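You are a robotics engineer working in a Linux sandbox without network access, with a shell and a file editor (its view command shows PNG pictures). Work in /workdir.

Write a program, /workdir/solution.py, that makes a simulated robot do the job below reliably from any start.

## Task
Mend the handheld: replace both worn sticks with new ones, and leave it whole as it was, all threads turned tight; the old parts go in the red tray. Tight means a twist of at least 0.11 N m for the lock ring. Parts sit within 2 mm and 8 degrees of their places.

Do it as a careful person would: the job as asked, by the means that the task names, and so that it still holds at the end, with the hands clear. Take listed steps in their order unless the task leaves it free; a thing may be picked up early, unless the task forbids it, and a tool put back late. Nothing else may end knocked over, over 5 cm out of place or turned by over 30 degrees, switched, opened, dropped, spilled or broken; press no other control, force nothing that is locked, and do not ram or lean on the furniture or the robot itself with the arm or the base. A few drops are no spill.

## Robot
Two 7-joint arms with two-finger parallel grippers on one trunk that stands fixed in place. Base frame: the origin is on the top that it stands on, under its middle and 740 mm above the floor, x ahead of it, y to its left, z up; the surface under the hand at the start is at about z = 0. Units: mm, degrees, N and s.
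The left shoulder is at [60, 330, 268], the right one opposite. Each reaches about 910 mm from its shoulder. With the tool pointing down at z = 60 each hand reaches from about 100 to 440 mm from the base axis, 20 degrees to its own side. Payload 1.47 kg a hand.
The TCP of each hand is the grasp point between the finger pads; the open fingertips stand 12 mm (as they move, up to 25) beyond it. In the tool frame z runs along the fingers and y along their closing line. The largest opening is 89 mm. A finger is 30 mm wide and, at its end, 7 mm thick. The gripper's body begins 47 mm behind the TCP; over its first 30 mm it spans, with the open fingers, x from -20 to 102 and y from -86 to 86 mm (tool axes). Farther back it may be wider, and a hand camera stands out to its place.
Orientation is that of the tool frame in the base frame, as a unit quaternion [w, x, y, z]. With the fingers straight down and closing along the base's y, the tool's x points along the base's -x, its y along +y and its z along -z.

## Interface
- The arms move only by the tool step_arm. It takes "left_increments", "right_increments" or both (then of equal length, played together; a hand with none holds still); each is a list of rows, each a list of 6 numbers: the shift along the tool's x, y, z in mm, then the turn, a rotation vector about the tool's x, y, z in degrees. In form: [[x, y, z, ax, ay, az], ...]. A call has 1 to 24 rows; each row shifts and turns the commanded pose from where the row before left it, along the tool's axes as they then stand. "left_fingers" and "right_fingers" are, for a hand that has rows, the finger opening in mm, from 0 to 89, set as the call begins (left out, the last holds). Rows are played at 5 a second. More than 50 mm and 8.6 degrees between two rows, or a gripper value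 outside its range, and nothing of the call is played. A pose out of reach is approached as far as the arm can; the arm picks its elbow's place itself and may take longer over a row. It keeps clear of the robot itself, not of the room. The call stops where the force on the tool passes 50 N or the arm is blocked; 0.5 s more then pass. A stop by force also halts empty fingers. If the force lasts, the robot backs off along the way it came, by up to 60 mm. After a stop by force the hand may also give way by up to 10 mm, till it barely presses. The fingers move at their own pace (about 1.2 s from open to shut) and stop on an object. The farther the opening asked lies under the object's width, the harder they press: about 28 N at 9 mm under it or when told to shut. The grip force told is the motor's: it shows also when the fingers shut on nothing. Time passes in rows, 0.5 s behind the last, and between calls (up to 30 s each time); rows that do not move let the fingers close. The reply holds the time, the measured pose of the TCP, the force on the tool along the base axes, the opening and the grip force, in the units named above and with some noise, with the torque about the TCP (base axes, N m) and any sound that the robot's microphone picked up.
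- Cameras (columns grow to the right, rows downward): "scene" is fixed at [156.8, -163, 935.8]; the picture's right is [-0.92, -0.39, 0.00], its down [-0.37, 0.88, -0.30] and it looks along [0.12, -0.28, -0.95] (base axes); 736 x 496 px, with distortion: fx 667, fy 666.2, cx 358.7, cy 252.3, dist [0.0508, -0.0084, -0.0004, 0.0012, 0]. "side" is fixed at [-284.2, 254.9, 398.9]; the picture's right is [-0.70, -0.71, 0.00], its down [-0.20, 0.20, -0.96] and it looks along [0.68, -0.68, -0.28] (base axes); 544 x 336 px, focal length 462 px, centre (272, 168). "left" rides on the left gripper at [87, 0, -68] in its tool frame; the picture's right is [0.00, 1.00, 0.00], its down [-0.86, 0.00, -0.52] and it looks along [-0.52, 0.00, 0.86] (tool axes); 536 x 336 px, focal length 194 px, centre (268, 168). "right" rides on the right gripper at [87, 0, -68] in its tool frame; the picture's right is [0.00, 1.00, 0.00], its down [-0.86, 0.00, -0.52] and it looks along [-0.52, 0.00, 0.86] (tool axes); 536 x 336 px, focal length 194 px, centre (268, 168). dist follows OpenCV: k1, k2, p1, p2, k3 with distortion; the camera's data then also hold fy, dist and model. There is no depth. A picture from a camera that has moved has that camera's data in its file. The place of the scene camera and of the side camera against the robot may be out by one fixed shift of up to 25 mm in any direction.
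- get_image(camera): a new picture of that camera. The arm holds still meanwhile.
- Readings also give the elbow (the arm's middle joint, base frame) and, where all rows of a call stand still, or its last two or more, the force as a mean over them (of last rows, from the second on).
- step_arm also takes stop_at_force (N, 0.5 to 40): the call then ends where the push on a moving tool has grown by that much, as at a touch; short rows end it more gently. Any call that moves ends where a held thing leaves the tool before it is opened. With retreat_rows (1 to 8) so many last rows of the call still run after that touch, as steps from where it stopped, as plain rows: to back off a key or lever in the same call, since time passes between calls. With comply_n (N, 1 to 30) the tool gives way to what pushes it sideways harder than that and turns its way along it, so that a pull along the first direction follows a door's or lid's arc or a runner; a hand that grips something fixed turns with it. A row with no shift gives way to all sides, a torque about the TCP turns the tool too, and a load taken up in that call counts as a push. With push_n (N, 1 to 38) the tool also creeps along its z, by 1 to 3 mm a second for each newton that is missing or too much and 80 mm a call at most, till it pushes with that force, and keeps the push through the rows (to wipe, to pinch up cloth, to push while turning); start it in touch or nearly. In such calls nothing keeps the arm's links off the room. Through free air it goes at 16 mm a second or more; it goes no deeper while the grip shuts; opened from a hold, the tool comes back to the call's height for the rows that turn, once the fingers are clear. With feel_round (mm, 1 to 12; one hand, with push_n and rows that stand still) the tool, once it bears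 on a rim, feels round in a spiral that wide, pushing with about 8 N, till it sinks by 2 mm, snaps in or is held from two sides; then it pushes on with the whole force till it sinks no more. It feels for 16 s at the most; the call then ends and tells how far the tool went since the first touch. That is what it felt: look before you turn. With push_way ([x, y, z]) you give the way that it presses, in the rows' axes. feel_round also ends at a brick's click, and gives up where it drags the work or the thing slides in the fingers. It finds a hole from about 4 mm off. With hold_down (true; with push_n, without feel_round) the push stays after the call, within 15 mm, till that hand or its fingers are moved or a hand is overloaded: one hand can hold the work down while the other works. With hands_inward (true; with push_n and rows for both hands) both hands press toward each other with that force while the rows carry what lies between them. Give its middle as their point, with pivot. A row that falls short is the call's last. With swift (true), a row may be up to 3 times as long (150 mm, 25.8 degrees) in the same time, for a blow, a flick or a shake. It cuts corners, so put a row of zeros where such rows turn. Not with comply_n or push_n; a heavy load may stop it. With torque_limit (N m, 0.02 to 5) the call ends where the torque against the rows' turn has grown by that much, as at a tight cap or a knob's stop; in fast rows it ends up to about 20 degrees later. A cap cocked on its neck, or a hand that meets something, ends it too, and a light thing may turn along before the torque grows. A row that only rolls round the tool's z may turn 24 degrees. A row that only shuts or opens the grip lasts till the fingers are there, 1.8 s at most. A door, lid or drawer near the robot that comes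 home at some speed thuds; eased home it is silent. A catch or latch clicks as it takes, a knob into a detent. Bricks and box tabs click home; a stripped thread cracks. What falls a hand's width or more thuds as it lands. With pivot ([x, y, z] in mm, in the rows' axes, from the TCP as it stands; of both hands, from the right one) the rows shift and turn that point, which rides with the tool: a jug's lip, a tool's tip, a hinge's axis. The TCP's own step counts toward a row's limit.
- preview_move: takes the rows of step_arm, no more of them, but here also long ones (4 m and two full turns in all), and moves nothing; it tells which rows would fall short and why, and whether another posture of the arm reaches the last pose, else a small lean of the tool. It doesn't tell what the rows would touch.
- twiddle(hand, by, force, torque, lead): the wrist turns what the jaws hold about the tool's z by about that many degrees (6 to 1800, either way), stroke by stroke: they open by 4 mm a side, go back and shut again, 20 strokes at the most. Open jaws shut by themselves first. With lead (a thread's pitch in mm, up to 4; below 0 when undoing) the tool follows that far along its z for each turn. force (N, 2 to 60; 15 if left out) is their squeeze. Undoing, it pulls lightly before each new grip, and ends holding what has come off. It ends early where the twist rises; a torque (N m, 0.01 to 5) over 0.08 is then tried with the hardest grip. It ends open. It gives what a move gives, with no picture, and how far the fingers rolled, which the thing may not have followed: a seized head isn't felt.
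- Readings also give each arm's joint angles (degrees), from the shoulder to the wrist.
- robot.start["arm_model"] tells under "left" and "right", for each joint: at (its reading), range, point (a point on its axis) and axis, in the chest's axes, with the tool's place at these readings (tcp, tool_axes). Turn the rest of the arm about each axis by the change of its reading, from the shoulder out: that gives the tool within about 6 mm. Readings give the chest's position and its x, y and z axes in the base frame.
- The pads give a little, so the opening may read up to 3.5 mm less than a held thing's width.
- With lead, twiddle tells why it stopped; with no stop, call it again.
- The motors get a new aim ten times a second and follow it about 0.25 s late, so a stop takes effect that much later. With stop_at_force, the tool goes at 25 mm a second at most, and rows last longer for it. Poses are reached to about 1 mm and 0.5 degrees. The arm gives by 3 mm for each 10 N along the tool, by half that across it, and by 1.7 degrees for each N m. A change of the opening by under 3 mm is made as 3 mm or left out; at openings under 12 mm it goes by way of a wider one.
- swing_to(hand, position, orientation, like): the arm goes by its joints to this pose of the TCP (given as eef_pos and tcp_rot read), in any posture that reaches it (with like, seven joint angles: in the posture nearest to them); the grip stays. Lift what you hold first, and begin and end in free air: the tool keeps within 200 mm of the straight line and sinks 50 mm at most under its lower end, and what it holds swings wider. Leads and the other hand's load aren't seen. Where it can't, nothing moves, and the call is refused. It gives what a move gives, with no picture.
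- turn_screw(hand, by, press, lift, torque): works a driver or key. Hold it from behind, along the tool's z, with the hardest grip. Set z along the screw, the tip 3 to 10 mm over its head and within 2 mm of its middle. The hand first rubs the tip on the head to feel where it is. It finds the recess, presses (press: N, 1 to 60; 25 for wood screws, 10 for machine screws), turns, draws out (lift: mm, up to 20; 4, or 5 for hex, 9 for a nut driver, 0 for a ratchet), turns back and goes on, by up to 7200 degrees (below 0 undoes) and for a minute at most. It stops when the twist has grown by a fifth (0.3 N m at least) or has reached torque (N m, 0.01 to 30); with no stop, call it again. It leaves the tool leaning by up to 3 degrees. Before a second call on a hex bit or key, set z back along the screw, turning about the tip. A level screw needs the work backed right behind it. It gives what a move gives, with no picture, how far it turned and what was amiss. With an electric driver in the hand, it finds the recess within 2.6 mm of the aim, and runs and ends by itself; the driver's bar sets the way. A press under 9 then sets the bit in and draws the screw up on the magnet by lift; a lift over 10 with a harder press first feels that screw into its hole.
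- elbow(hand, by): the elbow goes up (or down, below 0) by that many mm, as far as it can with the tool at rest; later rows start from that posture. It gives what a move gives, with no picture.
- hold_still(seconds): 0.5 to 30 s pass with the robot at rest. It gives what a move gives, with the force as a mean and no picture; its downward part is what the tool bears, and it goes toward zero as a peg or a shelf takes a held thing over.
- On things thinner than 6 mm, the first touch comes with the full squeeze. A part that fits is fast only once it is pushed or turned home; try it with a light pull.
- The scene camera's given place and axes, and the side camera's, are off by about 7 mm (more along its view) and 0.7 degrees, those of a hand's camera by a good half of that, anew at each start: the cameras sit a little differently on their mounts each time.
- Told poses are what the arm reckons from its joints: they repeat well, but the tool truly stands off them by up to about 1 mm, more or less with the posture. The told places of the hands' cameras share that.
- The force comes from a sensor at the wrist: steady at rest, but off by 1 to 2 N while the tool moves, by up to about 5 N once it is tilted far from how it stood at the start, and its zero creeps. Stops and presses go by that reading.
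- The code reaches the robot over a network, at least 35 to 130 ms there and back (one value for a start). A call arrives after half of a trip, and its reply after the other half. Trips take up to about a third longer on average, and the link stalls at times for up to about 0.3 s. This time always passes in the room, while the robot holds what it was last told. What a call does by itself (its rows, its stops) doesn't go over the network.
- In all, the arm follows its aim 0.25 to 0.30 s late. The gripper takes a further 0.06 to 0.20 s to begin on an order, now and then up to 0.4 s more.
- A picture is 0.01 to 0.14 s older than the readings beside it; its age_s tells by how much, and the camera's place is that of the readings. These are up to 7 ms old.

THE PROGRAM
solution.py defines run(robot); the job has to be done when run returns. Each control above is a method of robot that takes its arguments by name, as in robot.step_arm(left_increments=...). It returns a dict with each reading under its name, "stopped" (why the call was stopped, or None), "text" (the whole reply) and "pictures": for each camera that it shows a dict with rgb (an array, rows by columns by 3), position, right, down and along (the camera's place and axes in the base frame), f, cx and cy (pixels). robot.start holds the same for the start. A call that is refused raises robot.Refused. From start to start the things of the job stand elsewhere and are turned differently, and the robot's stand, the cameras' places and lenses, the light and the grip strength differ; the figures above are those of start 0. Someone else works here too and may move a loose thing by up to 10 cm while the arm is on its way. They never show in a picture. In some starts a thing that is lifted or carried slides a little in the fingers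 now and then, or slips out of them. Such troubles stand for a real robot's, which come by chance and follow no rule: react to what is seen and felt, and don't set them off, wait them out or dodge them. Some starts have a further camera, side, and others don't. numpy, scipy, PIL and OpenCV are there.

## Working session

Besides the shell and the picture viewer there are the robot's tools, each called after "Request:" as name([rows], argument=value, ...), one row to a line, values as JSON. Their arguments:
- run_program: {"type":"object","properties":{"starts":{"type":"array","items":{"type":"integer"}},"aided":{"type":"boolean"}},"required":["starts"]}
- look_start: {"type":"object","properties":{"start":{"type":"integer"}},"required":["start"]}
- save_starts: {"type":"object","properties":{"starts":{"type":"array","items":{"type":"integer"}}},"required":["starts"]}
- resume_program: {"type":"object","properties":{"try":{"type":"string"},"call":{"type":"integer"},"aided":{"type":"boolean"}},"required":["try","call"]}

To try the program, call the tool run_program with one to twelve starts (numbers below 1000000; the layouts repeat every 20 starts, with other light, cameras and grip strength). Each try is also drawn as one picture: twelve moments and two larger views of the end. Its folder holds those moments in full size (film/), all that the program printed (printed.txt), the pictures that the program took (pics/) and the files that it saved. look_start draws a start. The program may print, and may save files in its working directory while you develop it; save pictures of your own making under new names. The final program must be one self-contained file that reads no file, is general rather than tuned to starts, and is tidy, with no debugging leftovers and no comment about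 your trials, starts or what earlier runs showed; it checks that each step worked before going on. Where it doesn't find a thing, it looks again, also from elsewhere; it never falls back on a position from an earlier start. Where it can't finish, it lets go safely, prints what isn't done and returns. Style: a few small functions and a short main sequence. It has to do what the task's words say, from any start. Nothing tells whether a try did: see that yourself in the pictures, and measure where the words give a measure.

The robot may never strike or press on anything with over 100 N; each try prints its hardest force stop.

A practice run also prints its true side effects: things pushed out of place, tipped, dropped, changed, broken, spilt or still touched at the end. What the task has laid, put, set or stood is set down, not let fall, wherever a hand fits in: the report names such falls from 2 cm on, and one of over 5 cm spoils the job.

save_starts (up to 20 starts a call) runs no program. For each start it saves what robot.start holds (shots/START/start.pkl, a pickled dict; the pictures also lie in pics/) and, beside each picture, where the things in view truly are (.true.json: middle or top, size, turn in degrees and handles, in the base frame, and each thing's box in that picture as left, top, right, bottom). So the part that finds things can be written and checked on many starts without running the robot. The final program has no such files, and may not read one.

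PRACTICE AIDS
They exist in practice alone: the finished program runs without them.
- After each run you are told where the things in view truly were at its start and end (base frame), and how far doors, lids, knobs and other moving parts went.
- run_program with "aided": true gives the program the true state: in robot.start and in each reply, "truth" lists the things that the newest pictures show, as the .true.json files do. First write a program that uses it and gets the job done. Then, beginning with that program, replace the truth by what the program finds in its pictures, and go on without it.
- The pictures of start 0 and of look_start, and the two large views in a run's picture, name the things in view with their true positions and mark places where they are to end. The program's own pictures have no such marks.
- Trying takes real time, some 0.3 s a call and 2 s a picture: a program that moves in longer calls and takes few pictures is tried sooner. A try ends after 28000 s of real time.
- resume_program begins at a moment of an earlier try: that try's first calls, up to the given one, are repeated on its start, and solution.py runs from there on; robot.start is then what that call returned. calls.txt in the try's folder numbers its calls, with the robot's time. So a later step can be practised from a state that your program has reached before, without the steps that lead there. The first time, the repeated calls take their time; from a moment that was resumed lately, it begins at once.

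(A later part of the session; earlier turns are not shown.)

```bash
cd /workdir; sed -n 330,352p dev/main.py; grep -v "^ *\.$" runs/029_start219/printed.txt | cut -c1-230 | sed -n 1,75p
```

```text
        self.sockets = [ring[:2] for ring in self.rings]
        self.middle = np.mean(self.sockets, 0)
        self.key = direction(self.sockets[0] - self.sockets[1]) - 90


def lookouts(hand, middle):
    """Pictures of the whole work from above, from one side after another."""
    hand.lift(max(hand.aim[2], 120))
    for x, y, yaw in LOOKOUTS[::-1] if hand.yaw > -30 else LOOKOUTS:
        hand.go(middle + [x, y], 200, yaw, fingers=RING.opening)
        yield hand.look()


def locate(hand, kind, guess):
    """Hovers over a part and crosses the sight lines of two pictures; None if it isn't there."""
    place, across, sums = guess, np.zeros((3, 3)), np.zeros(3)
    for yaw in sorted(outward(guess) + np.array([-45, 45]), key=lambda yaw: abs(yaw - hand.yaw)):
        hand.go(place, max(HOVER, guess[2] + 35), yaw, fingers=kind.opening)
        view = hand.look()
        place = spot(view, kind, place, 15)
        if place is None:
            return None
        line = (place - view.eye) / np.linalg.norm(place - view.eye)
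  14.9 #000 unfold  -> None | p=[ 290.4 -278.1  201.2] yaw=-2 w=56.1 fz=-0.1 tq=0.01 | 
  26.2 #006 survey  -> ([array([ 241.8, -170.7]), array([ 242.2, -338.9])], np.float64(0.1340016205920591), array([-2.7,  0.5,  4.5, -0.1,  0.2, -0.2])) | p=[ 242.  -171.4   83.9] yaw=-139 w=56.1 fz=-0.1 tq=0.0 | lock[ 0.   0.4 33
  31.2 #008 .locate lock -> [ 241.5 -170.9   37.6] | p=[ 242.2 -171.2   83.9] yaw=-94 w=56.1 fz=-0.3 tq=0.01 | lock[ 0.5 -0.1 33. ]y-90t0 worn[-1.5 -0.1 32. ]y-90t0
  37.3 #008 ..touch  -> 53.9 | p=[ 242.1 -171.    53.9] yaw=-184 w=56.1 fz=0.1 tq=0.01 | lock[-0.1  0.  33. ]y-90t0 worn[-2.1  0.  32. ]y-90t0
  75.7 #008 ..comes_free  -> True | p=[ 241.7 -171.2   60.2] yaw=-64 w=43.7 fz=-0.5 tq=0.01 | lock[ 0.3 -0.8 41. ]y-59t0 worn[-1.7  0.2 32. ]y-90t0
  77.1 #008 .unscrew  -> None | p=[ 241.7 -171.4   86.8] yaw=-64 w=43.7 fz=-0.6 tq=-0.01 | lock[ 0.3 -0.6 67. ]y-59t0 worn[-1.7  0.4 32. ]y-90t0
  78.5 #009 .parking_spot  -> [219.6 -80.9] | p=[ 271.7 -131.1   86.5] yaw=-89 w=43.7 fz=-1.1 tq=0.01 | lock[ 1.3  0.1 67. ]y-84t0
  84.3 #009 ..touch  -> 25.0 | p=[219.8 -81.4  25. ] yaw=-123 w=43.7 fz=0.3 tq=0.0 | lock[ 0.2 -0.6  6. ]y-118t0
  86.6 #009 .set_down  -> None | p=[219.6 -81.1  85.3] yaw=-123 w=56.1 fz=-0.6 tq=0.0 | lock[ 0.4 -0.9  6. ]y-118t0
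  91.6 #011 .locate lock -> [219.3 -81.6   9.8] | p=[220.1 -81.2  84.5] yaw=-78 w=56.1 fz=-0.3 tq=0.01 | lock[ 0.7 -0.4  6. ]y-118t0
  91.6 #011 take_off_ring  -> [219.3 -81.6   9.8] | p=[220.1 -81.2  84.5] yaw=-78 w=56.1 fz=-0.3 tq=0.01 | lock[-0.1 -0.8  6. ]y-118t0
  97.1 #013 .locate lock -> [ 242.6 -339.3   38. ] | p=[ 243.2 -339.5   85. ] yaw=-228 w=56.1 fz=-0.4 tq=0.0 | lock[ 0.4  0.3 33. ]y-90t0 worn[-1.6  0.3 32. ]y-90t0
 101.2 #013 ..touch  -> 53.8 | p=[ 243.4 -339.4   53.8] yaw=-228 w=56.1 fz=-0.1 tq=0.01 | lock[-0.4  0.4 33. ]y-90t0 worn[-2.4  0.4 32. ]y-90t0
 142.2 #013 ..comes_free  -> True | p=[ 243.5 -339.5   59.6] yaw=-108 w=42.8 fz=-0.6 tq=0.01 | lock[-0.5 -0.5 40. ]y-61t0 worn[-3.5  0.5 34. ]y-90t0
 143.7 #013 .unscrew  -> None | p=[ 243.  -339.7   87. ] yaw=-108 w=42.8 fz=-0.5 tq=0.0 | lock[ 0.  -0.3 68. ]y-61t0 worn[  4.  -13.3  33. ]y-106t72
 145.9 #014 .parking_spot  -> [283.6 -80.9] | p=[ 271.8 -130.8   86.1] yaw=-89 w=42.8 fz=-0.6 tq=0.01 | lock[ 0.2 -1.2 67. ]y-42t0
 151.9 #014 ..touch  -> 24.9 | p=[283.1 -81.   24.9] yaw=-132 w=42.8 fz=0.1 tq=0.02 | lock[-0.1 -1.   6. ]y-85t0
 154.7 #014 .set_down  -> None | p=[284.  -81.3  84.9] yaw=-132 w=56.1 fz=-0.3 tq=0.0 | lock[-1.  -0.7  6. ]y-85t0
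 159.6 #016 .locate lock -> [282.6 -81.8  10.1] | p=[283.2 -81.5  84.9] yaw=-177 w=56.1 fz=-0.2 tq=0.01 | lock[ 0.4 -0.2  6. ]y-85t0
 159.6 #016 take_off_ring  -> [282.6 -81.8  10.1] | p=[283.2 -81.5  84.9] yaw=-177 w=56.1 fz=-0.2 tq=0.01 | lock[-0.2 -0.5  6. ]y-85t0
 162.5 #017 .find_tray  -> Tray(middle=array([ 350.6, -370.2]), angle=93.81407499313354, whole=True) | p=[ 312.9 -236.5  199.2] yaw=-175 w=56.1 fz=-0.2 tq=0.01 | 
 167.3 #019 .locate sock -> [ 242.1 -171.3   31.8] | p=[ 242.8 -172.3   83.8] yaw=-94 w=35.9 fz=-0.2 tq=-0.01 | worn[-2.1  0.3 32. ]y-90t0
 171.4 #019 ..touch  -> 64.3 | p=[ 242.3 -170.4   64.3] yaw=-104 w=35.9 fz=-0.2 tq=0.01 | worn[-2.3 -0.6 32. ]y-90t0
 174.2 #019 .pick stic -> None | p=[ 242.3 -170.7  100.2] yaw=-104 w=17.6 fz=-0.4 tq=0.01 | worn[-1.3 -1.3 68. ]y-90t0
 176.4 #020 .place_in_tray  -> [ 351.9 -397.6] | p=[ 311.6 -371.1   98.4] yaw=-158 w=17.6 fz=0.0 tq=0.01 | worn[-1.6  0.1 67. ]y-144t0
 181.0 #020 ..touch  -> 54.3 | p=[ 352.9 -398.1   54.3] yaw=-158 w=17.6 fz=0.7 tq=0.0 | worn[-1.9  0.1 22. ]y-144t0
 183.2 #020 .set_down  -> None | p=[ 352.5 -397.9   84.7] yaw=-158 w=36.3 fz=-0.4 tq=0.01 | worn[-1.5 -0.1 22. ]y-144t0
 183.2 #021 bin_worn_stick  -> None | p=[ 352.5 -397.9   84.7] yaw=-158 w=36.3 fz=-0.4 tq=0.01 | worn[-1.5 -0.1 22. ]y-144t0
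 186.3 #022 .find_tray  -> Tray(middle=array([ 350.6, -369.8]), angle=94.08561658859253, whole=True) | p=[ 311.7 -234.6  199.7] yaw=-175 w=56.5 fz=-0.1 tq=0.01 | 
 191.4 #024 .locate sock -> [ 242.3 -339.4   32. ] | p=[ 242.4 -339.    84.3] yaw=-228 w=36.3 fz=-0.1 tq=0.0 | worn[  4.7 -13.6  33. ]y-106t72
 197.2 #024 ..touch  -> 67.7 | p=[ 241.4 -338.4   67.7] yaw=-148 w=36.3 fz=0.5 tq=0.01 | worn[  5.6 -15.6  34. ]y-122t79
 198.6 #024 .pick RAISED Setback('the stick is not in the fingers') | p=[ 241.4 -338.4   67.7] yaw=-148 w=4.8 fz=-0.2 tq=0.01 | worn[  4.6 -13.6  33. ]y-106t72
 198.6 #024 bin_worn_stick RAISED Setback('the stick is not in the fingers') | p=[ 241.4 -338.4   67.7] yaw=-148 w=4.8 fz=-0.2 tq=0.01 | worn[  4.6 -13.6  33. ]y-106t72
bin_worn_stick: the stick is not in the fingers
 200.8 #024 let_go  -> None | p=[ 241.6 -338.3   84.6] yaw=-148 w=35.7 fz=-0.2 tq=0.01 | worn[  5.4 -14.7  33. ]y-105t72
 203.5 #025 .find_tray  -> Tray(middle=array([ 351.2, -370.1]), angle=94.39870548248291, whole=True) | p=[ 311.2 -233.8  199.4] yaw=-175 w=55.6 fz=0.1 tq=-0.01 | 
 208.5 #027 .locate sock -> [ 242.4 -339.2   32.4] | p=[ 242.3 -338.8   84.1] yaw=-228 w=35.7 fz=-0.2 tq=-0.01 | worn[  4.6 -13.8  33. ]y-105t72
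 214.5 #027 ..touch  -> 67.2 | p=[ 241.7 -337.4   67.2] yaw=-148 w=35.7 fz=-0.2 tq=0.01 | worn[  5.3 -15.6  33. ]y-109t74
 215.9 #027 .pick RAISED Setback('the stick is not in the fingers') | p=[ 244.6 -339.7   71.4] yaw=-148 w=6.1 fz=12.0 tq=0.01 | worn[ 0.4 -8.3 36. ]y-85t52
 215.9 #027 bin_worn_stick RAISED Setback('the stick is not in the fingers') | p=[ 244.6 -339.7   71.4] yaw=-148 w=6.1 fz=12.0 tq=0.01 | worn[ 0.4 -8.3 36. ]y-85t52
bin_worn_stick: the stick is not in the fingers
 218.6 #027 let_go  -> None | p=[ 242.1 -337.2   85.6] yaw=-148 w=36.3 fz=-0.2 tq=0.0 | worn[  3.9 -14.8  53. ]y-125t83
 221.4 #028 .find_tray  -> Tray(middle=array([ 350.3, -369.9]), angle=94.14462423324585, whole=True) | p=[ 312.2 -235.1  200.3] yaw=-175 w=56.5 fz=-0.2 tq=0.01 | worn[ -2.2 -24.9 170. ]y-151t83
 226.3 #030 .locate sock -> [ 242.2 -339.4   31.9] | p=[ 242.3 -339.6   84.7] yaw=-228 w=36.3 fz=-0.2 tq=0.0 | worn[-13.2  -7.6  52. ]y160t82
 231.8 #030 ..touch  -> 71.0 | p=[ 241.7 -339.    71. ] yaw=-148 w=36.3 fz=-0.3 tq=0.01 | worn[  3.3 -14.   40. ]y-144t88
 232.7 #030 .pick RAISED Setback('the fingers do not fit round the stick') | p=[ 241.6 -339.    85.9] yaw=-148 w=36.3 fz=-0.2 tq=0.01 | worn[  3.4 -14.   55. ]y-144t88
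 232.7 #030 bin_worn_stick RAISED Setback('the fingers do not fit round the stick') | p=[ 241.6 -339.    85.9] yaw=-148 w=36.3 fz=-0.2 tq=0.01 | worn[  3.4 -14.   55. ]y-144t88
bin_worn_stick: the fingers do not fit round the stick
 233.5 #030 let_go  -> None | p=[ 241.6 -339.    85.7] yaw=-148 w=36.3 fz=-0.2 tq=0.01 | worn[  3.4 -13.   54. ]y-144t89
 236.1 #031 .find_tray  -> Tray(middle=array([ 350.8, -369.5]), angle=94.1849160194397, whole=True) | p=[ 311.7 -234.   200.7] yaw=-175 w=56.5 fz=0.0 tq=0.0 | worn[ -1.7 -24.  172. ]y-170t88
 241.1 #033 .locate sock -> [ 242.1 -339.6   31.5] | p=[ 242.3 -339.2   85.3] yaw=-228 w=36.3 fz=-0.1 tq=0.01 | worn[-12.1  -5.4  54. ]y138t88
 246.6 #033 ..touch  -> 70.7 | p=[ 241.6 -338.    70.7] yaw=-148 w=36.3 fz=0.6 tq=0.02 | worn[  3.4 -14.   40. ]y-143t88
 247.4 #033 .pick RAISED Setback('the fingers do not fit round the stick') | p=[ 241.8 -338.1   86.1] yaw=-148 w=36.3 fz=-0.2 tq=0.01 | worn[  3.2 -13.9  55. ]y-141t88
 247.4 #033 bin_worn_stick RAISED Setback('the fingers do not fit round the stick') | p=[ 241.8 -338.1   86.1] yaw=-148 w=36.3 fz=-0.2 tq=0.01 | worn[  3.2 -13.9  55. ]y-141t88
bin_worn_stick: the fingers do not fit round the stick
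 248.2 #033 let_go  -> None | p=[ 241.3 -338.1   85.8] yaw=-148 w=36.3 fz=-0.2 tq=0.0 | worn[  3.7 -13.9  55. ]y-141t88
 250.8 #034 .find_tray  -> Tray(middle=array([ 350.6, -369.9]), angle=93.81407499313354, whole=True) | p=[ 311.2 -234.5  199.9] yaw=-175 w=56.5 fz=0.0 tq=0.01 | worn[ -1.2 -24.5 171. ]y-167t88
 256.0 #036 .locate sock -> [ 242.1 -339.3   32. ] | p=[ 242.  -339.9   84.6] yaw=-228 w=36.3 fz=-0.1 tq=0.01 | worn[-13.1  -6.7  53. ]y142t87
 261.7 #036 ..touch  -> 70.7 | p=[ 241.5 -338.9   70.7] yaw=-148 w=36.3 fz=0.9 tq=0.0 | worn[  3.5 -13.1  40. ]y-146t89
 262.5 #036 .pick RAISED Setback('the fingers do not fit round the stick') | p=[ 241.4 -339.1   85.3] yaw=-148 w=36.3 fz=-0.2 tq=-0.01 | worn[  3.6 -13.9  54. ]y-144t89
 262.5 #036 bin_worn_stick RAISED Setback('the fingers do not fit round the stick') | p=[ 241.4 -339.1   85.3] yaw=-148 w=36.3 fz=-0.2 tq=-0.01 | worn[  3.6 -13.9  54. ]y-144t89
bin_worn_stick: the fingers do not fit round the stick
Stopped: bin_worn_stick failed. Not done: bin_worn_stick (right), fit_new_stick (left), fit_new_stick (right), fit_ring (left), fit_ring (right)
 263.3 #036 let_go  -> None | p=[ 241.3 -339.1   85.1] yaw=-148 w=36.3 fz=-0.3 tq=0.0 | worn[  3.7 -12.9  54. ]y-144t89
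```

```bash
cd /workdir; cat dev/show.py; python dev/show.py runs/029_start219/01[1-4]_*.pkl runs/029_start219/02[34]_*.pkl -c 3 -s 1
```

```text
import sys,glob,pickle,numpy as np,cv2,argparse
sys.path.insert(0,'dev'); from mont import mont
ap=argparse.ArgumentParser();ap.add_argument('files',nargs='+');ap.add_argument('-o',default='/workdir/v/a.png');ap.add_argument('-c',type=int,default=3);ap.add_argument('-s',type=float,default=1);ap.add_argument('--crop',type=int,nargs=4)
a=ap.parse_args(); ims=[]
for f in a.files:
    im=np.ascontiguousarray(pickle.load(open(f,'rb'))['pic']['rgb'][...,::-1])
    if a.crop: im=im[a.crop[1]:a.crop[3],a.crop[0]:a.crop[2]]
    im=cv2.resize(im,None,fx=a.s,fy=a.s,interpolation=cv2.INTER_CUBIC)
    cv2.putText(im,f.split('start')[-1][:-4],(3,14),0,0.45,(0,255,255),1); ims.append(im)
mont(ims,a.o,a.c,1)
```

View /workdir/v/a.png

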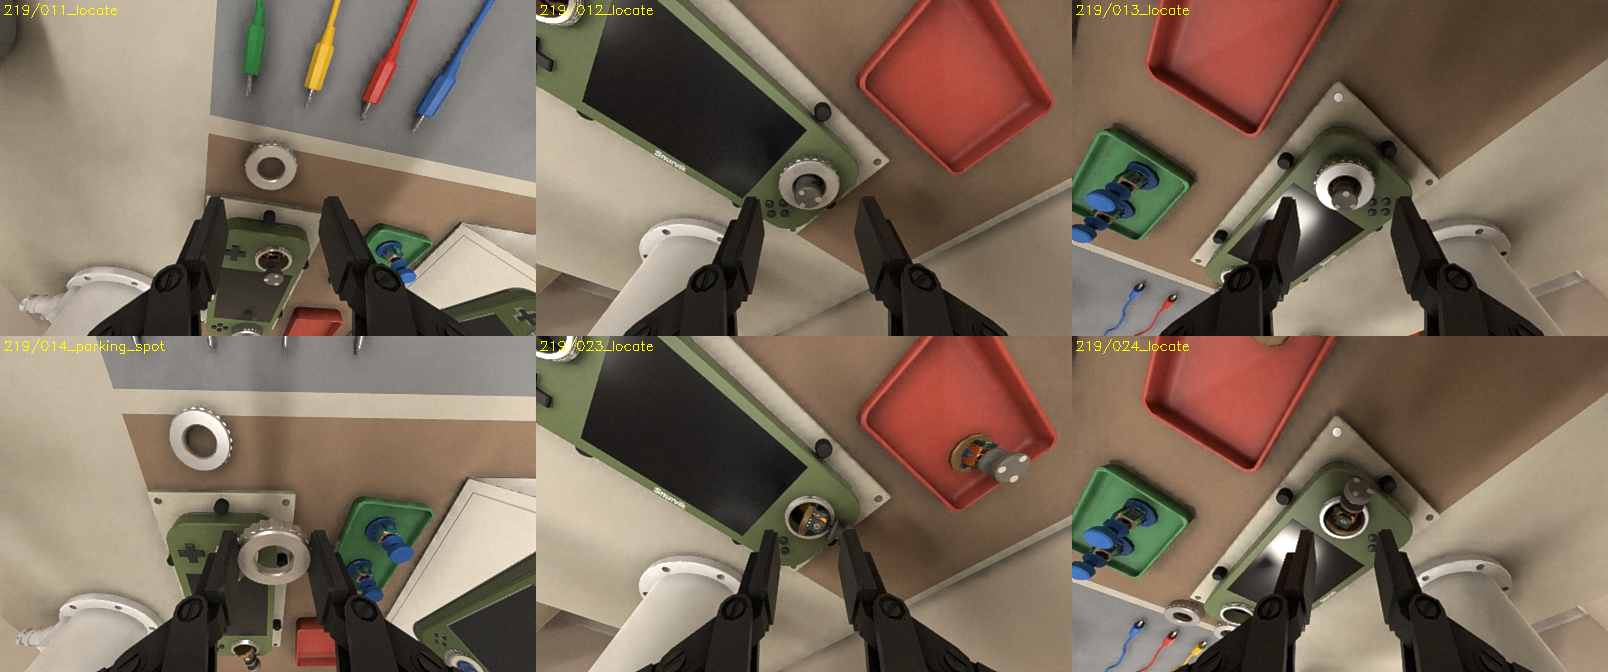

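```bash
cd /workdir; grep -v "^ *\.$" runs/029_start222/printed.txt | cut -c1-230 | sed -n 12,50p; echo; for d in runs/029*; do echo $d; grep -E "comes_free  -> True|unscrew  ->" $d/printed.txt | cut -c1-200; done
```

```text
  95.5 #013 .locate lock -> [ 243.6 -290.3   38.9] | p=[ 243.9 -290.4   84.3] yaw=-213 w=56.1 fz=0.4 tq=0.01 | lock[-0.6  1.3 33. ]y-90t0 worn[-2.6  1.3 32. ]y-90t0
  99.4 #013 ..touch  -> 53.7 | p=[ 244.4 -289.6   53.7] yaw=-213 w=56.1 fz=0.6 tq=0.01 | lock[-1.4  0.6 33. ]y-90t0 worn[-3.4  0.6 32. ]y-90t0
 140.0 #013 ..comes_free  -> True | p=[ 244.2 -290.2   59. ] yaw=-93 w=43.1 fz=-0.6 tq=0.01 | lock[-1.2 -0.8 40. ]y-54t1 worn[-3.2  1.2 33. ]y-90t1
 141.4 #013 ..!! stopped in row 4 (right hand): the held thing left the tool; the commanded pose is now the measured one [] | p=[ 243.8 -290.2   86.5] yaw=-92 w=29.4 fz=0.2 tq=0.01 | lock[-0.8 -1.8 37. ]y-49t6 worn[-2.8  1.2 32. ]
 141.4 #013 .unscrew RAISED Setback('the lock ring is not in the fingers') | p=[ 243.8 -290.2   86.5] yaw=-92 w=29.4 fz=0.2 tq=0.01 | lock[-0.8 -1.8 37. ]y-49t6 worn[-2.8  1.2 32. ]y-90t0
 141.4 #013 take_off_ring RAISED Setback('the lock ring is not in the fingers') | p=[ 243.8 -290.2   86.5] yaw=-92 w=29.4 fz=0.2 tq=0.01 | lock[-0.8 -1.8 37. ]y-49t6 worn[-2.8  1.2 32. ]y-90t0
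take_off_ring: the lock ring is not in the fingers
 142.2 #013 let_go  -> None | p=[ 244.  -290.    86.3] yaw=-92 w=29.4 fz=0.5 tq=0.01 | lock[-1. -2. 37.]y-49t6 worn[-3.  1. 32.]y-90t0
 146.7 #015 .locate lock -> [ 243.5 -293.3   42.6] | p=[ 242.4 -295.4   84.9] yaw=-213 w=55.5 fz=0.2 tq=0.02 | lock[-0.5  1.3 37. ]y-49t6 worn[-2.5  4.3 32. ]y-90t0
 153.0 #015 ..touch  -> 54.7 | p=[ 243.2 -292.9   54.7] yaw=-124 w=55.5 fz=-0.1 tq=0.02 | lock[-0.2  0.9 37. ]y-49t6 worn[-2.2  3.9 32. ]y-90t0
 161.3 #015 ..comes_free  -> True | p=[ 242.2 -293.    60.2] yaw=-35 w=42.8 fz=-0.3 tq=0.02 | lock[-2.2  0.  42. ]y39t6 worn[-4.2  2.  37. ]y-90t6
 162.7 #015 .unscrew  -> None | p=[ 241.6 -293.1   85.8] yaw=-35 w=42.8 fz=-0.4 tq=0.02 | lock[-1.6  0.1 68. ]y39t6 worn[-4.6  4.1 50. ]y-101t15
 164.9 #016 .parking_spot  -> [284.1 -17.8] | p=[272.  -81.1  85. ] yaw=-81 w=42.8 fz=-0.1 tq=0.01 | lock[ 0.  -0.9 68. ]y-7t5
 170.9 #016 ..touch  -> 24.2 | p=[283.5 -18.1  24.2] yaw=-125 w=42.8 fz=0.8 tq=0.02 | lock[ 0.5 -0.9  7. ]y-51t5
 173.3 #016 .set_down  -> None | p=[282.8 -18.4  85.9] yaw=-125 w=56.1 fz=0.1 tq=0.02 | lock[ 1.2 -0.6  6. ]y-51t0
 178.2 #018 .locate lock -> [283.9 -19.6   9.2] | p=[284.2 -18.8  85. ] yaw=-171 w=56.1 fz=0.0 tq=0.02 | lock[0.1 0.6 6. ]y-51t0
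 178.2 #018 take_off_ring  -> [283.9 -19.6   9.2] | p=[284.2 -18.8  85. ] yaw=-171 w=56.1 fz=0.0 tq=0.02 | lock[-0.2 -0.2  6. ]y-51t0
 181.4 #019 .find_tray  -> Tray(middle=array([ 396.6, -252.7]), angle=148.7994842529297, whole=True) | p=[ 312.4 -187.4  198.8] yaw=-175 w=56.1 fz=-0.1 tq=0.01 | 
 186.2 #021 .locate sock -> [ 243.2 -120.6   31.9] | p=[ 243.1 -120.7   83.9] yaw=-86 w=36.0 fz=0.3 tq=0.01 | worn[-3.2  0.6 32. ]y-90t0
 190.3 #021 ..touch  -> 64.8 | p=[ 242.6 -119.    64.8] yaw=-96 w=36.0 fz=0.0 tq=0.01 | worn[-2.6 -1.  32. ]y-90t0
 193.2 #021 .pick stic -> None | p=[ 243.2 -119.5  100. ] yaw=-96 w=17.7 fz=0.2 tq=0.0 | worn[-2.2 -1.5 68. ]y-90t0
 195.0 #022 .place_in_tray  -> [ 417. -265.] | p=[ 356.8 -253.7   99.2] yaw=-137 w=17.7 fz=-0.2 tq=0.01 | worn[-1.8 -0.3 67. ]y-131t0
 199.7 #022 ..touch  -> 55.6 | p=[ 417.2 -265.4   55.6] yaw=-137 w=17.7 fz=1.0 tq=0.01 | worn[-2.2 -0.6 22. ]y-127t0
 201.7 #022 .set_down  -> None | p=[ 417.  -265.1   85.3] yaw=-137 w=36.3 fz=0.1 tq=0.01 | worn[-2.  -0.9 22. ]y-127t0
 201.7 #023 bin_worn_stick  -> None | p=[ 417.  -265.1   85.3] yaw=-137 w=36.3 fz=0.1 tq=0.01 | worn[-2.  -0.9 22. ]y-127t0
 204.6 #024 .find_tray  -> Tray(middle=array([ 395.6, -252.3]), angle=149.53445434570312, whole=True) | p=[ 312.6 -185.5  199.8] yaw=-175 w=56.4 fz=0.0 tq=0.01 | 
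 209.7 #026 .locate sock -> [ 242.2 -289.8   32.2] | p=[ 241.4 -289.3   85.2] yaw=-123 w=36.3 fz=0.0 tq=0.01 | worn[-2.2 10.8 37. ]y-101t46
 213.4 #026 ..touch  -> 73.8 | p=[ 241.4 -287.7   73.8] yaw=-133 w=36.3 fz=0.9 tq=0.02 | worn[-1.4  8.7 36. ]y-102t48
 214.2 #026 .pick RAISED Setback('the fingers do not fit round the stick') | p=[ 241.6 -288.2   85.6] yaw=-133 w=36.3 fz=-0.2 tq=0.01 | worn[-1.6  9.2 36. ]y-102t48
 214.2 #026 bin_worn_stick RAISED Setback('the fingers do not fit round the stick') | p=[ 241.6 -288.2   85.6] yaw=-133 w=36.3 fz=-0.2 tq=0.01 | worn[-1.6  9.2 36. ]y-102t48
bin_worn_stick: the fingers do not fit round the stick
 215.0 #026 let_go  -> None | p=[ 241.5 -288.    85.4] yaw=-133 w=36.3 fz=0.1 tq=0.01 | worn[-1.5  9.  36. ]y-102t48
 217.8 #027 .find_tray  -> Tray(middle=array([ 396.2, -252.4]), angle=148.8775291442871, whole=True) | p=[ 311.8 -186.   199.5] yaw=-175 w=56.4 fz=-0.2 tq=0.0 | 
 223.0 #029 .locate sock -> [ 242.2 -290.    32.1] | p=[ 242.2 -290.9   84.6] yaw=-123 w=36.3 fz=0.2 tq=0.01 | worn[-2.2 11.  36. ]y-102t48
 226.6 #029 ..touch  -> 75.0 | p=[ 241.9 -288.8   75. ] yaw=-132 w=36.3 fz=0.4 tq=0.01 | worn[-1.9 10.8 36. ]y-102t49
 227.4 #029 .pick RAISED Setback('the fingers do not fit round the stick') | p=[ 241.9 -289.1   85.7] yaw=-132 w=36.3 fz=-0.2 tq=0.01 | worn[-1.9 11.1 36. ]y-102t49
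 227.4 #029 bin_worn_stick RAISED Setback('the fingers do not fit round the stick') | p=[ 241.9 -289.1   85.7] yaw=-132 w=36.3 fz=-0.2 tq=0.01 | worn[-1.9 11.1 36. ]y-102t49
bin_worn_stick: the fingers do not fit round the stick
 228.2 #029 let_go  -> None | p=[ 241.6 -289.    85.4] yaw=-132 w=36.3 fz=-0.1 tq=0.01 | worn[-1.6 11.  36. ]y-102t49

runs/029_start10
  72.0 #008 ..comes_free  -> True | p=[ 241.9 -221.8   60. ] yaw=-74 w=42.5 fz=-0.5 tq=0.0 | lock[ 0.1  0.8 40. ]y-59t0 worn[-1.9  0.8 32. ]y-90t0
  73.4 #008 .unscrew  -> None | p=[ 241.7 -221.4   87.2] yaw=-74 w=42.5 fz=-0.4 tq=0.01 | lock[ 0.3  0.4 68. ]y-59t0 worn[-1.7  0.4 32. ]y-90t0
 134.4 #013 ..comes_free  -> True | p=[ 241.7 -388.3   59.7] yaw=-123 w=43.5 fz=-0.2 tq=0.0 | lock[ 0.3 -0.7 41. ]y-58t0 worn[-2.7 -0.7 32. ]y-90t0
 135.8 #013 .unscrew  -> None | p=[ 241.9 -388.7   87.2] yaw=-123 w=43.5 fz=-0.2 tq=0.0 | lock[ 0.1 -0.3 68. ]y-58t0 worn[-2.9 -0.3 32. ]y-90t0
runs/029_start211
  75.7 #008 ..comes_free  -> True | p=[ 191.9 -221.6   59.6] yaw=-65 w=43.6 fz=-0.3 tq=0.0 | lock[ 0.1 -0.4 40. ]y-59t0 worn[-1.9 -0.4 32. ]y-90t0
  77.1 #008 .unscrew  -> None | p=[ 191.5 -221.6   87.3] yaw=-65 w=43.6 fz=-0.3 tq=-0.01 | lock[-0.5 -0.4 68. ]y-59t0 worn[-1.5 -0.4 32. ]y-90t0
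 141.9 #013 ..comes_free  -> True | p=[ 191.8 -389.8   59.4] yaw=-129 w=42.5 fz=-0.3 tq=0.0 | lock[ 0.2 -0.2 40. ]y-58t0 worn[-1.8 -0.2 32. ]y-90t0
 143.3 #013 .unscrew  -> None | p=[ 191.5 -390.1   86.8] yaw=-129 w=42.5 fz=0.2 tq=0.0 | lock[-0.5  0.1 67. ]y-58t0 worn[-1.5  0.1 32. ]y-90t0
runs/029_start216
  73.6 #008 ..comes_free  -> True | p=[ 292.5 -168.9   59.9] yaw=-70 w=42.4 fz=0.1 tq=0.0 | lock[-0.5 -0.1 40. ]y-55t0 worn[-2.5 -1.1 32. ]y-90t0
  75.0 #008 .unscrew  -> None | p=[ 292.  -169.1   86.2] yaw=-70 w=42.4 fz=-0.2 tq=0.0 | lock[ 0.   0.1 66. ]y-55t0 worn[-2.  -0.9 32. ]y-90t0
 138.3 #013 ..comes_free  -> True | p=[ 292.  -337.4   59.2] yaw=-107 w=42.8 fz=0.2 tq=0.0 | lock[ 0.   0.4 40. ]y-61t0 worn[-1.  -0.6 32. ]y-89t0
 139.7 #013 .unscrew  -> None | p=[ 292.1 -337.5   86.1] yaw=-107 w=42.8 fz=0.2 tq=0.0 | lock[-0.1  1.5 67. ]y-61t0 worn[-1.1 -0.5 32. ]y-89t0
runs/029_start218
  77.4 #008 ..comes_free  -> True | p=[ 242.7 -171.1   59.6] yaw=-64 w=42.4 fz=0.3 tq=-0.01 | lock[ 0.3 -0.9 40. ]y-49t1 worn[-2.7  0.1 32. ]y-90t0
  78.9 #008 .unscrew  -> None | p=[ 243.1 -171.6   87. ] yaw=-64 w=42.4 fz=-0.3 tq=-0.02 | lock[-0.1 -0.4 67. ]y-49t1 worn[-3.1  0.6 32. ]y-90t0
 142.6 #013 ..comes_free  -> True | p=[ 241.9 -339.5   59.6] yaw=-108 w=42.4 fz=-0.1 tq=-0.01 | lock[ 0.1 -0.5 40. ]y-62t0 worn[-1.9 -0.5 32. ]y-90t0
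 144.1 #013 .unscrew  -> None | p=[ 242.1 -339.5   87.6] yaw=-108 w=42.4 fz=-0.2 tq=-0.01 | lock[-0.1 -0.5 68. ]y-62t0 worn[-2.1 -0.5 32. ]y-90t0
runs/029_start219
  75.7 #008 ..comes_free  -> True | p=[ 241.7 -171.2   60.2] yaw=-64 w=43.7 fz=-0.5 tq=0.01 | lock[ 0.3 -0.8 41. ]y-59t0 worn[-1.7  0.2 32. ]y-90t0
  77.1 #008 .unscrew  -> None | p=[ 241.7 -171.4   86.8] yaw=-64 w=43.7 fz=-0.6 tq=-0.01 | lock[ 0.3 -0.6 67. ]y-59t0 worn[-1.7  0.4 32. ]y-90t0
 142.2 #013 ..comes_free  -> True | p=[ 243.5 -339.5   59.6] yaw=-108 w=42.8 fz=-0.6 tq=0.01 | lock[-0.5 -0.5 40. ]y-61t0 worn[-3.5  0.5 34. ]y-90t0
 143.7 #013 .unscrew  -> None | p=[ 243.  -339.7   87. ] yaw=-108 w=42.8 fz=-0.5 tq=0.0 | lock[ 0.  -0.3 68. ]y-61t0 worn[  4.  -13.3  33. ]y-106t72
runs/029_start220
  76.7 #008 ..comes_free  -> True | p=[ 241.2 -221.5   59.7] yaw=-74 w=42.5 fz=-0.3 tq=0.0 | lock[-0.2  0.5 40. ]y-59t0 worn[-2.2  0.5 32. ]y-90t0
  78.1 #008 .unscrew  -> None | p=[ 241.4 -221.3   86.7] yaw=-74 w=42.5 fz=-0.2 tq=0.0 | lock[-0.4  0.3 67. ]y-59t0 worn[-2.4  0.3 32. ]y-90t0
 141.6 #013 ..comes_free  -> True | p=[ 242.6 -388.7   59.8] yaw=-123 w=43.6 fz=-0.3 tq=-0.01 | lock[ 0.4 -0.3 41. ]y-59t0 worn[-1.6 -0.3 32. ]y-90t0
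 143.1 #013 .unscrew  -> None | p=[ 242.9 -388.6   87.1] yaw=-123 w=43.6 fz=-0.5 tq=-0.01 | lock[ 0.1  0.6 68. ]y-59t0 worn[-1.9 -0.4 32. ]y-90t0
runs/029_start221
  73.3 #008 ..comes_free  -> True | p=[ 241.5 -121.7   59. ] yaw=-56 w=42.5 fz=-0.3 tq=-0.01 | lock[ 0.5 -0.3 40. ]y-71t1 worn[-1.5  0.7 32. ]y-90t0
  74.7 #008 .unscrew  -> None | p=[ 241.  -122.1   84.6] yaw=-56 w=42.5 fz=0.0 tq=0.0 | lock[ 0.   0.1 65. ]y-71t1 worn[-1.   1.1 32. ]y-90t0
 136.8 #013 ..comes_free  -> True | p=[ 242.1 -288.9   59.4] yaw=-93 w=43.5 fz=-0.3 tq=-0.01 | lock[-0.1 -0.1 40. ]y-58t0 worn[-1.1 -0.1 32. ]y-90t0
 138.2 #013 .unscrew  -> None | p=[ 242.3 -289.1   86.3] yaw=-93 w=43.5 fz=-0.1 tq=-0.01 | lock[-0.3  0.1 67. ]y-58t0 worn[-1.3  0.1 32. ]y-90t0
runs/029_start222
  73.7 #008 ..comes_free  -> True | p=[ 242.8 -120.9   59.6] yaw=-56 w=44.0 fz=0.1 tq=0.0 | lock[-0.8 -1.1 40. ]y-57t0 worn[-1.8 -0.1 32. ]y-90t0
  75.1 #008 .unscrew  -> None | p=[ 242.8 -121.4   86.5] yaw=-56 w=44.0 fz=0.0 tq=0.0 | lock[-0.8 -0.6 67. ]y-57t0 worn[-1.8  0.4 32. ]y-90t0
 140.0 #013 ..comes_free  -> True | p=[ 244.2 -290.2   59. ] yaw=-93 w=43.1 fz=-0.6 tq=0.01 | lock[-1.2 -0.8 40. ]y-54t1 worn[-3.2  1.2 33. ]y-90t1
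 161.3 #015 ..comes_free  -> True | p=[ 242.2 -293.    60.2] yaw=-35 w=42.8 fz=-0.3 tq=0.02 | lock[-2.2  0.  42. ]y39t6 worn[-4.2  2.  37. ]y-90t6
 162.7 #015 .unscrew  -> None | p=[ 241.6 -293.1   85.8] yaw=-35 w=42.8 fz=-0.4 tq=0.02 | lock[-1.6  0.1 68. ]y39t6 worn[-4.6  4.1 50. ]y-101t15
runs/029_start223
  76.8 #008 ..comes_free  -> True | p=[ 291.3 -222.    60.6] yaw=-80 w=42.5 fz=-0.4 tq=-0.01 | lock[-0.3  0.  40. ]y-64t1 worn[-1.3  1.  32. ]y-90t0
  78.2 #008 .unscrew  -> None | p=[ 291.3 -222.1   86.5] yaw=-80 w=42.5 fz=-0.2 tq=-0.01 | lock[-0.3  0.1 67. ]y-64t1 worn[-1.3  1.1 32. ]y-90t0
 140.6 #013 ..comes_free  -> True | p=[ 291.  -390.5   58.7] yaw=-119 w=44.0 fz=-0.1 tq=-0.01 | lock[ 0.   0.5 40. ]y-59t0 worn[-2.   0.5 32. ]y-90t0
 142.0 #013 .unscrew  -> None | p=[ 290.7 -389.6   86.1] yaw=-119 w=44.0 fz=-0.1 tq=0.0 | lock[ 0.3 -0.4 67. ]y-59t0 worn[-1.7 -0.4 32. ]y-90t0
runs/029_start224
  71.7 #008 ..comes_free  -> True | p=[ 241.7 -122.2   59.2] yaw=-56 w=44.1 fz=-0.2 tq=0.01 | lock[-0.7  1.2 40. ]y-59t1 worn[-2.7  1.2 32. ]y-89t0
  73.1 #008 .unscrew  -> None | p=[ 241.1 -121.8   86.4] yaw=-56 w=44.1 fz=0.0 tq=0.0 | lock[-0.1  0.8 67. ]y-59t1 worn[-2.1  0.8 32. ]y-89t0
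 134.7 #013 ..comes_free  -> True | p=[ 242.3 -289.2   60.4] yaw=-92 w=44.1 fz=0.3 tq=0.0 | lock[-0.3  0.2 41. ]y-58t0 worn[-2.3  0.2 32. ]y-90t0
 136.1 #013 .unscrew  -> None | p=[ 241.7 -288.9   87.3] yaw=-92 w=44.1 fz=0.3 tq=-0.01 | lock[ 0.3 -0.1 68. ]y-58t0 worn[-1.7 -0.1 32. ]y-90t0
runs/029_start225
  75.0 #008 ..comes_free  -> True | p=[ 292.2 -171.    59.5] yaw=-71 w=42.8 fz=-1.2 tq=0.0 | lock[-0.2  0.  40. ]y-57t0 worn[-2.2 -1.  32. ]y-90t0
  76.5 #008 .unscrew  -> None | p=[ 291.6 -171.1   86.1] yaw=-71 w=42.8 fz=-0.5 tq=0.01 | lock[ 0.4  0.1 67. ]y-57t0 worn[-1.6 -0.9 32. ]y-90t0
 139.3 #013 ..comes_free  -> True | p=[ 291.3 -340.1   59. ] yaw=-107 w=42.8 fz=-0.9 tq=0.02 | lock[-0.3  0.1 40. ]y-61t0 worn[-2.3  0.1 32. ]y-90t0
 140.7 #013 .unscrew  -> None | p=[ 292.2 -340.1   86.6] yaw=-107 w=42.8 fz=-1.0 tq=0.01 | lock[-0.2 -0.9 68. ]y-61t0 worn[-3.2  0.1 32. ]y-90t0
runs/029_start231
  77.4 #008 ..comes_free  -> True | p=[ 192.3 -221.7   59.6] yaw=-66 w=43.7 fz=0.0 tq=0.0 | lock[-0.3  0.7 40. ]y-58t0 worn[-1.3 -0.3 32. ]y-90t0
  78.9 #008 .unscrew  -> None | p=[ 192.  -221.9   85.9] yaw=-66 w=43.7 fz=-0.1 tq=0.0 | lock[ 0.  -0.1 66. ]y-58t0 worn[-1.  -0.1 32. ]y-90t0
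 184.6 #017 ..comes_free  -> True | p=[ 191.5 -388.6   59.2] yaw=-129 w=42.6 fz=-0.2 tq=0.0 | lock[-0.5 -0.4 41. ]y6t0 worn[-1.5 -0.4 32. ]y-90t0
 186.1 #017 .unscrew  -> None | p=[ 191.4 -388.3   85.3] yaw=-129 w=42.6 fz=-0.3 tq=0.0 | lock[-0.4  0.3 67. ]y6t0 worn[-1.4 -0.7 32. ]y-90t0
```

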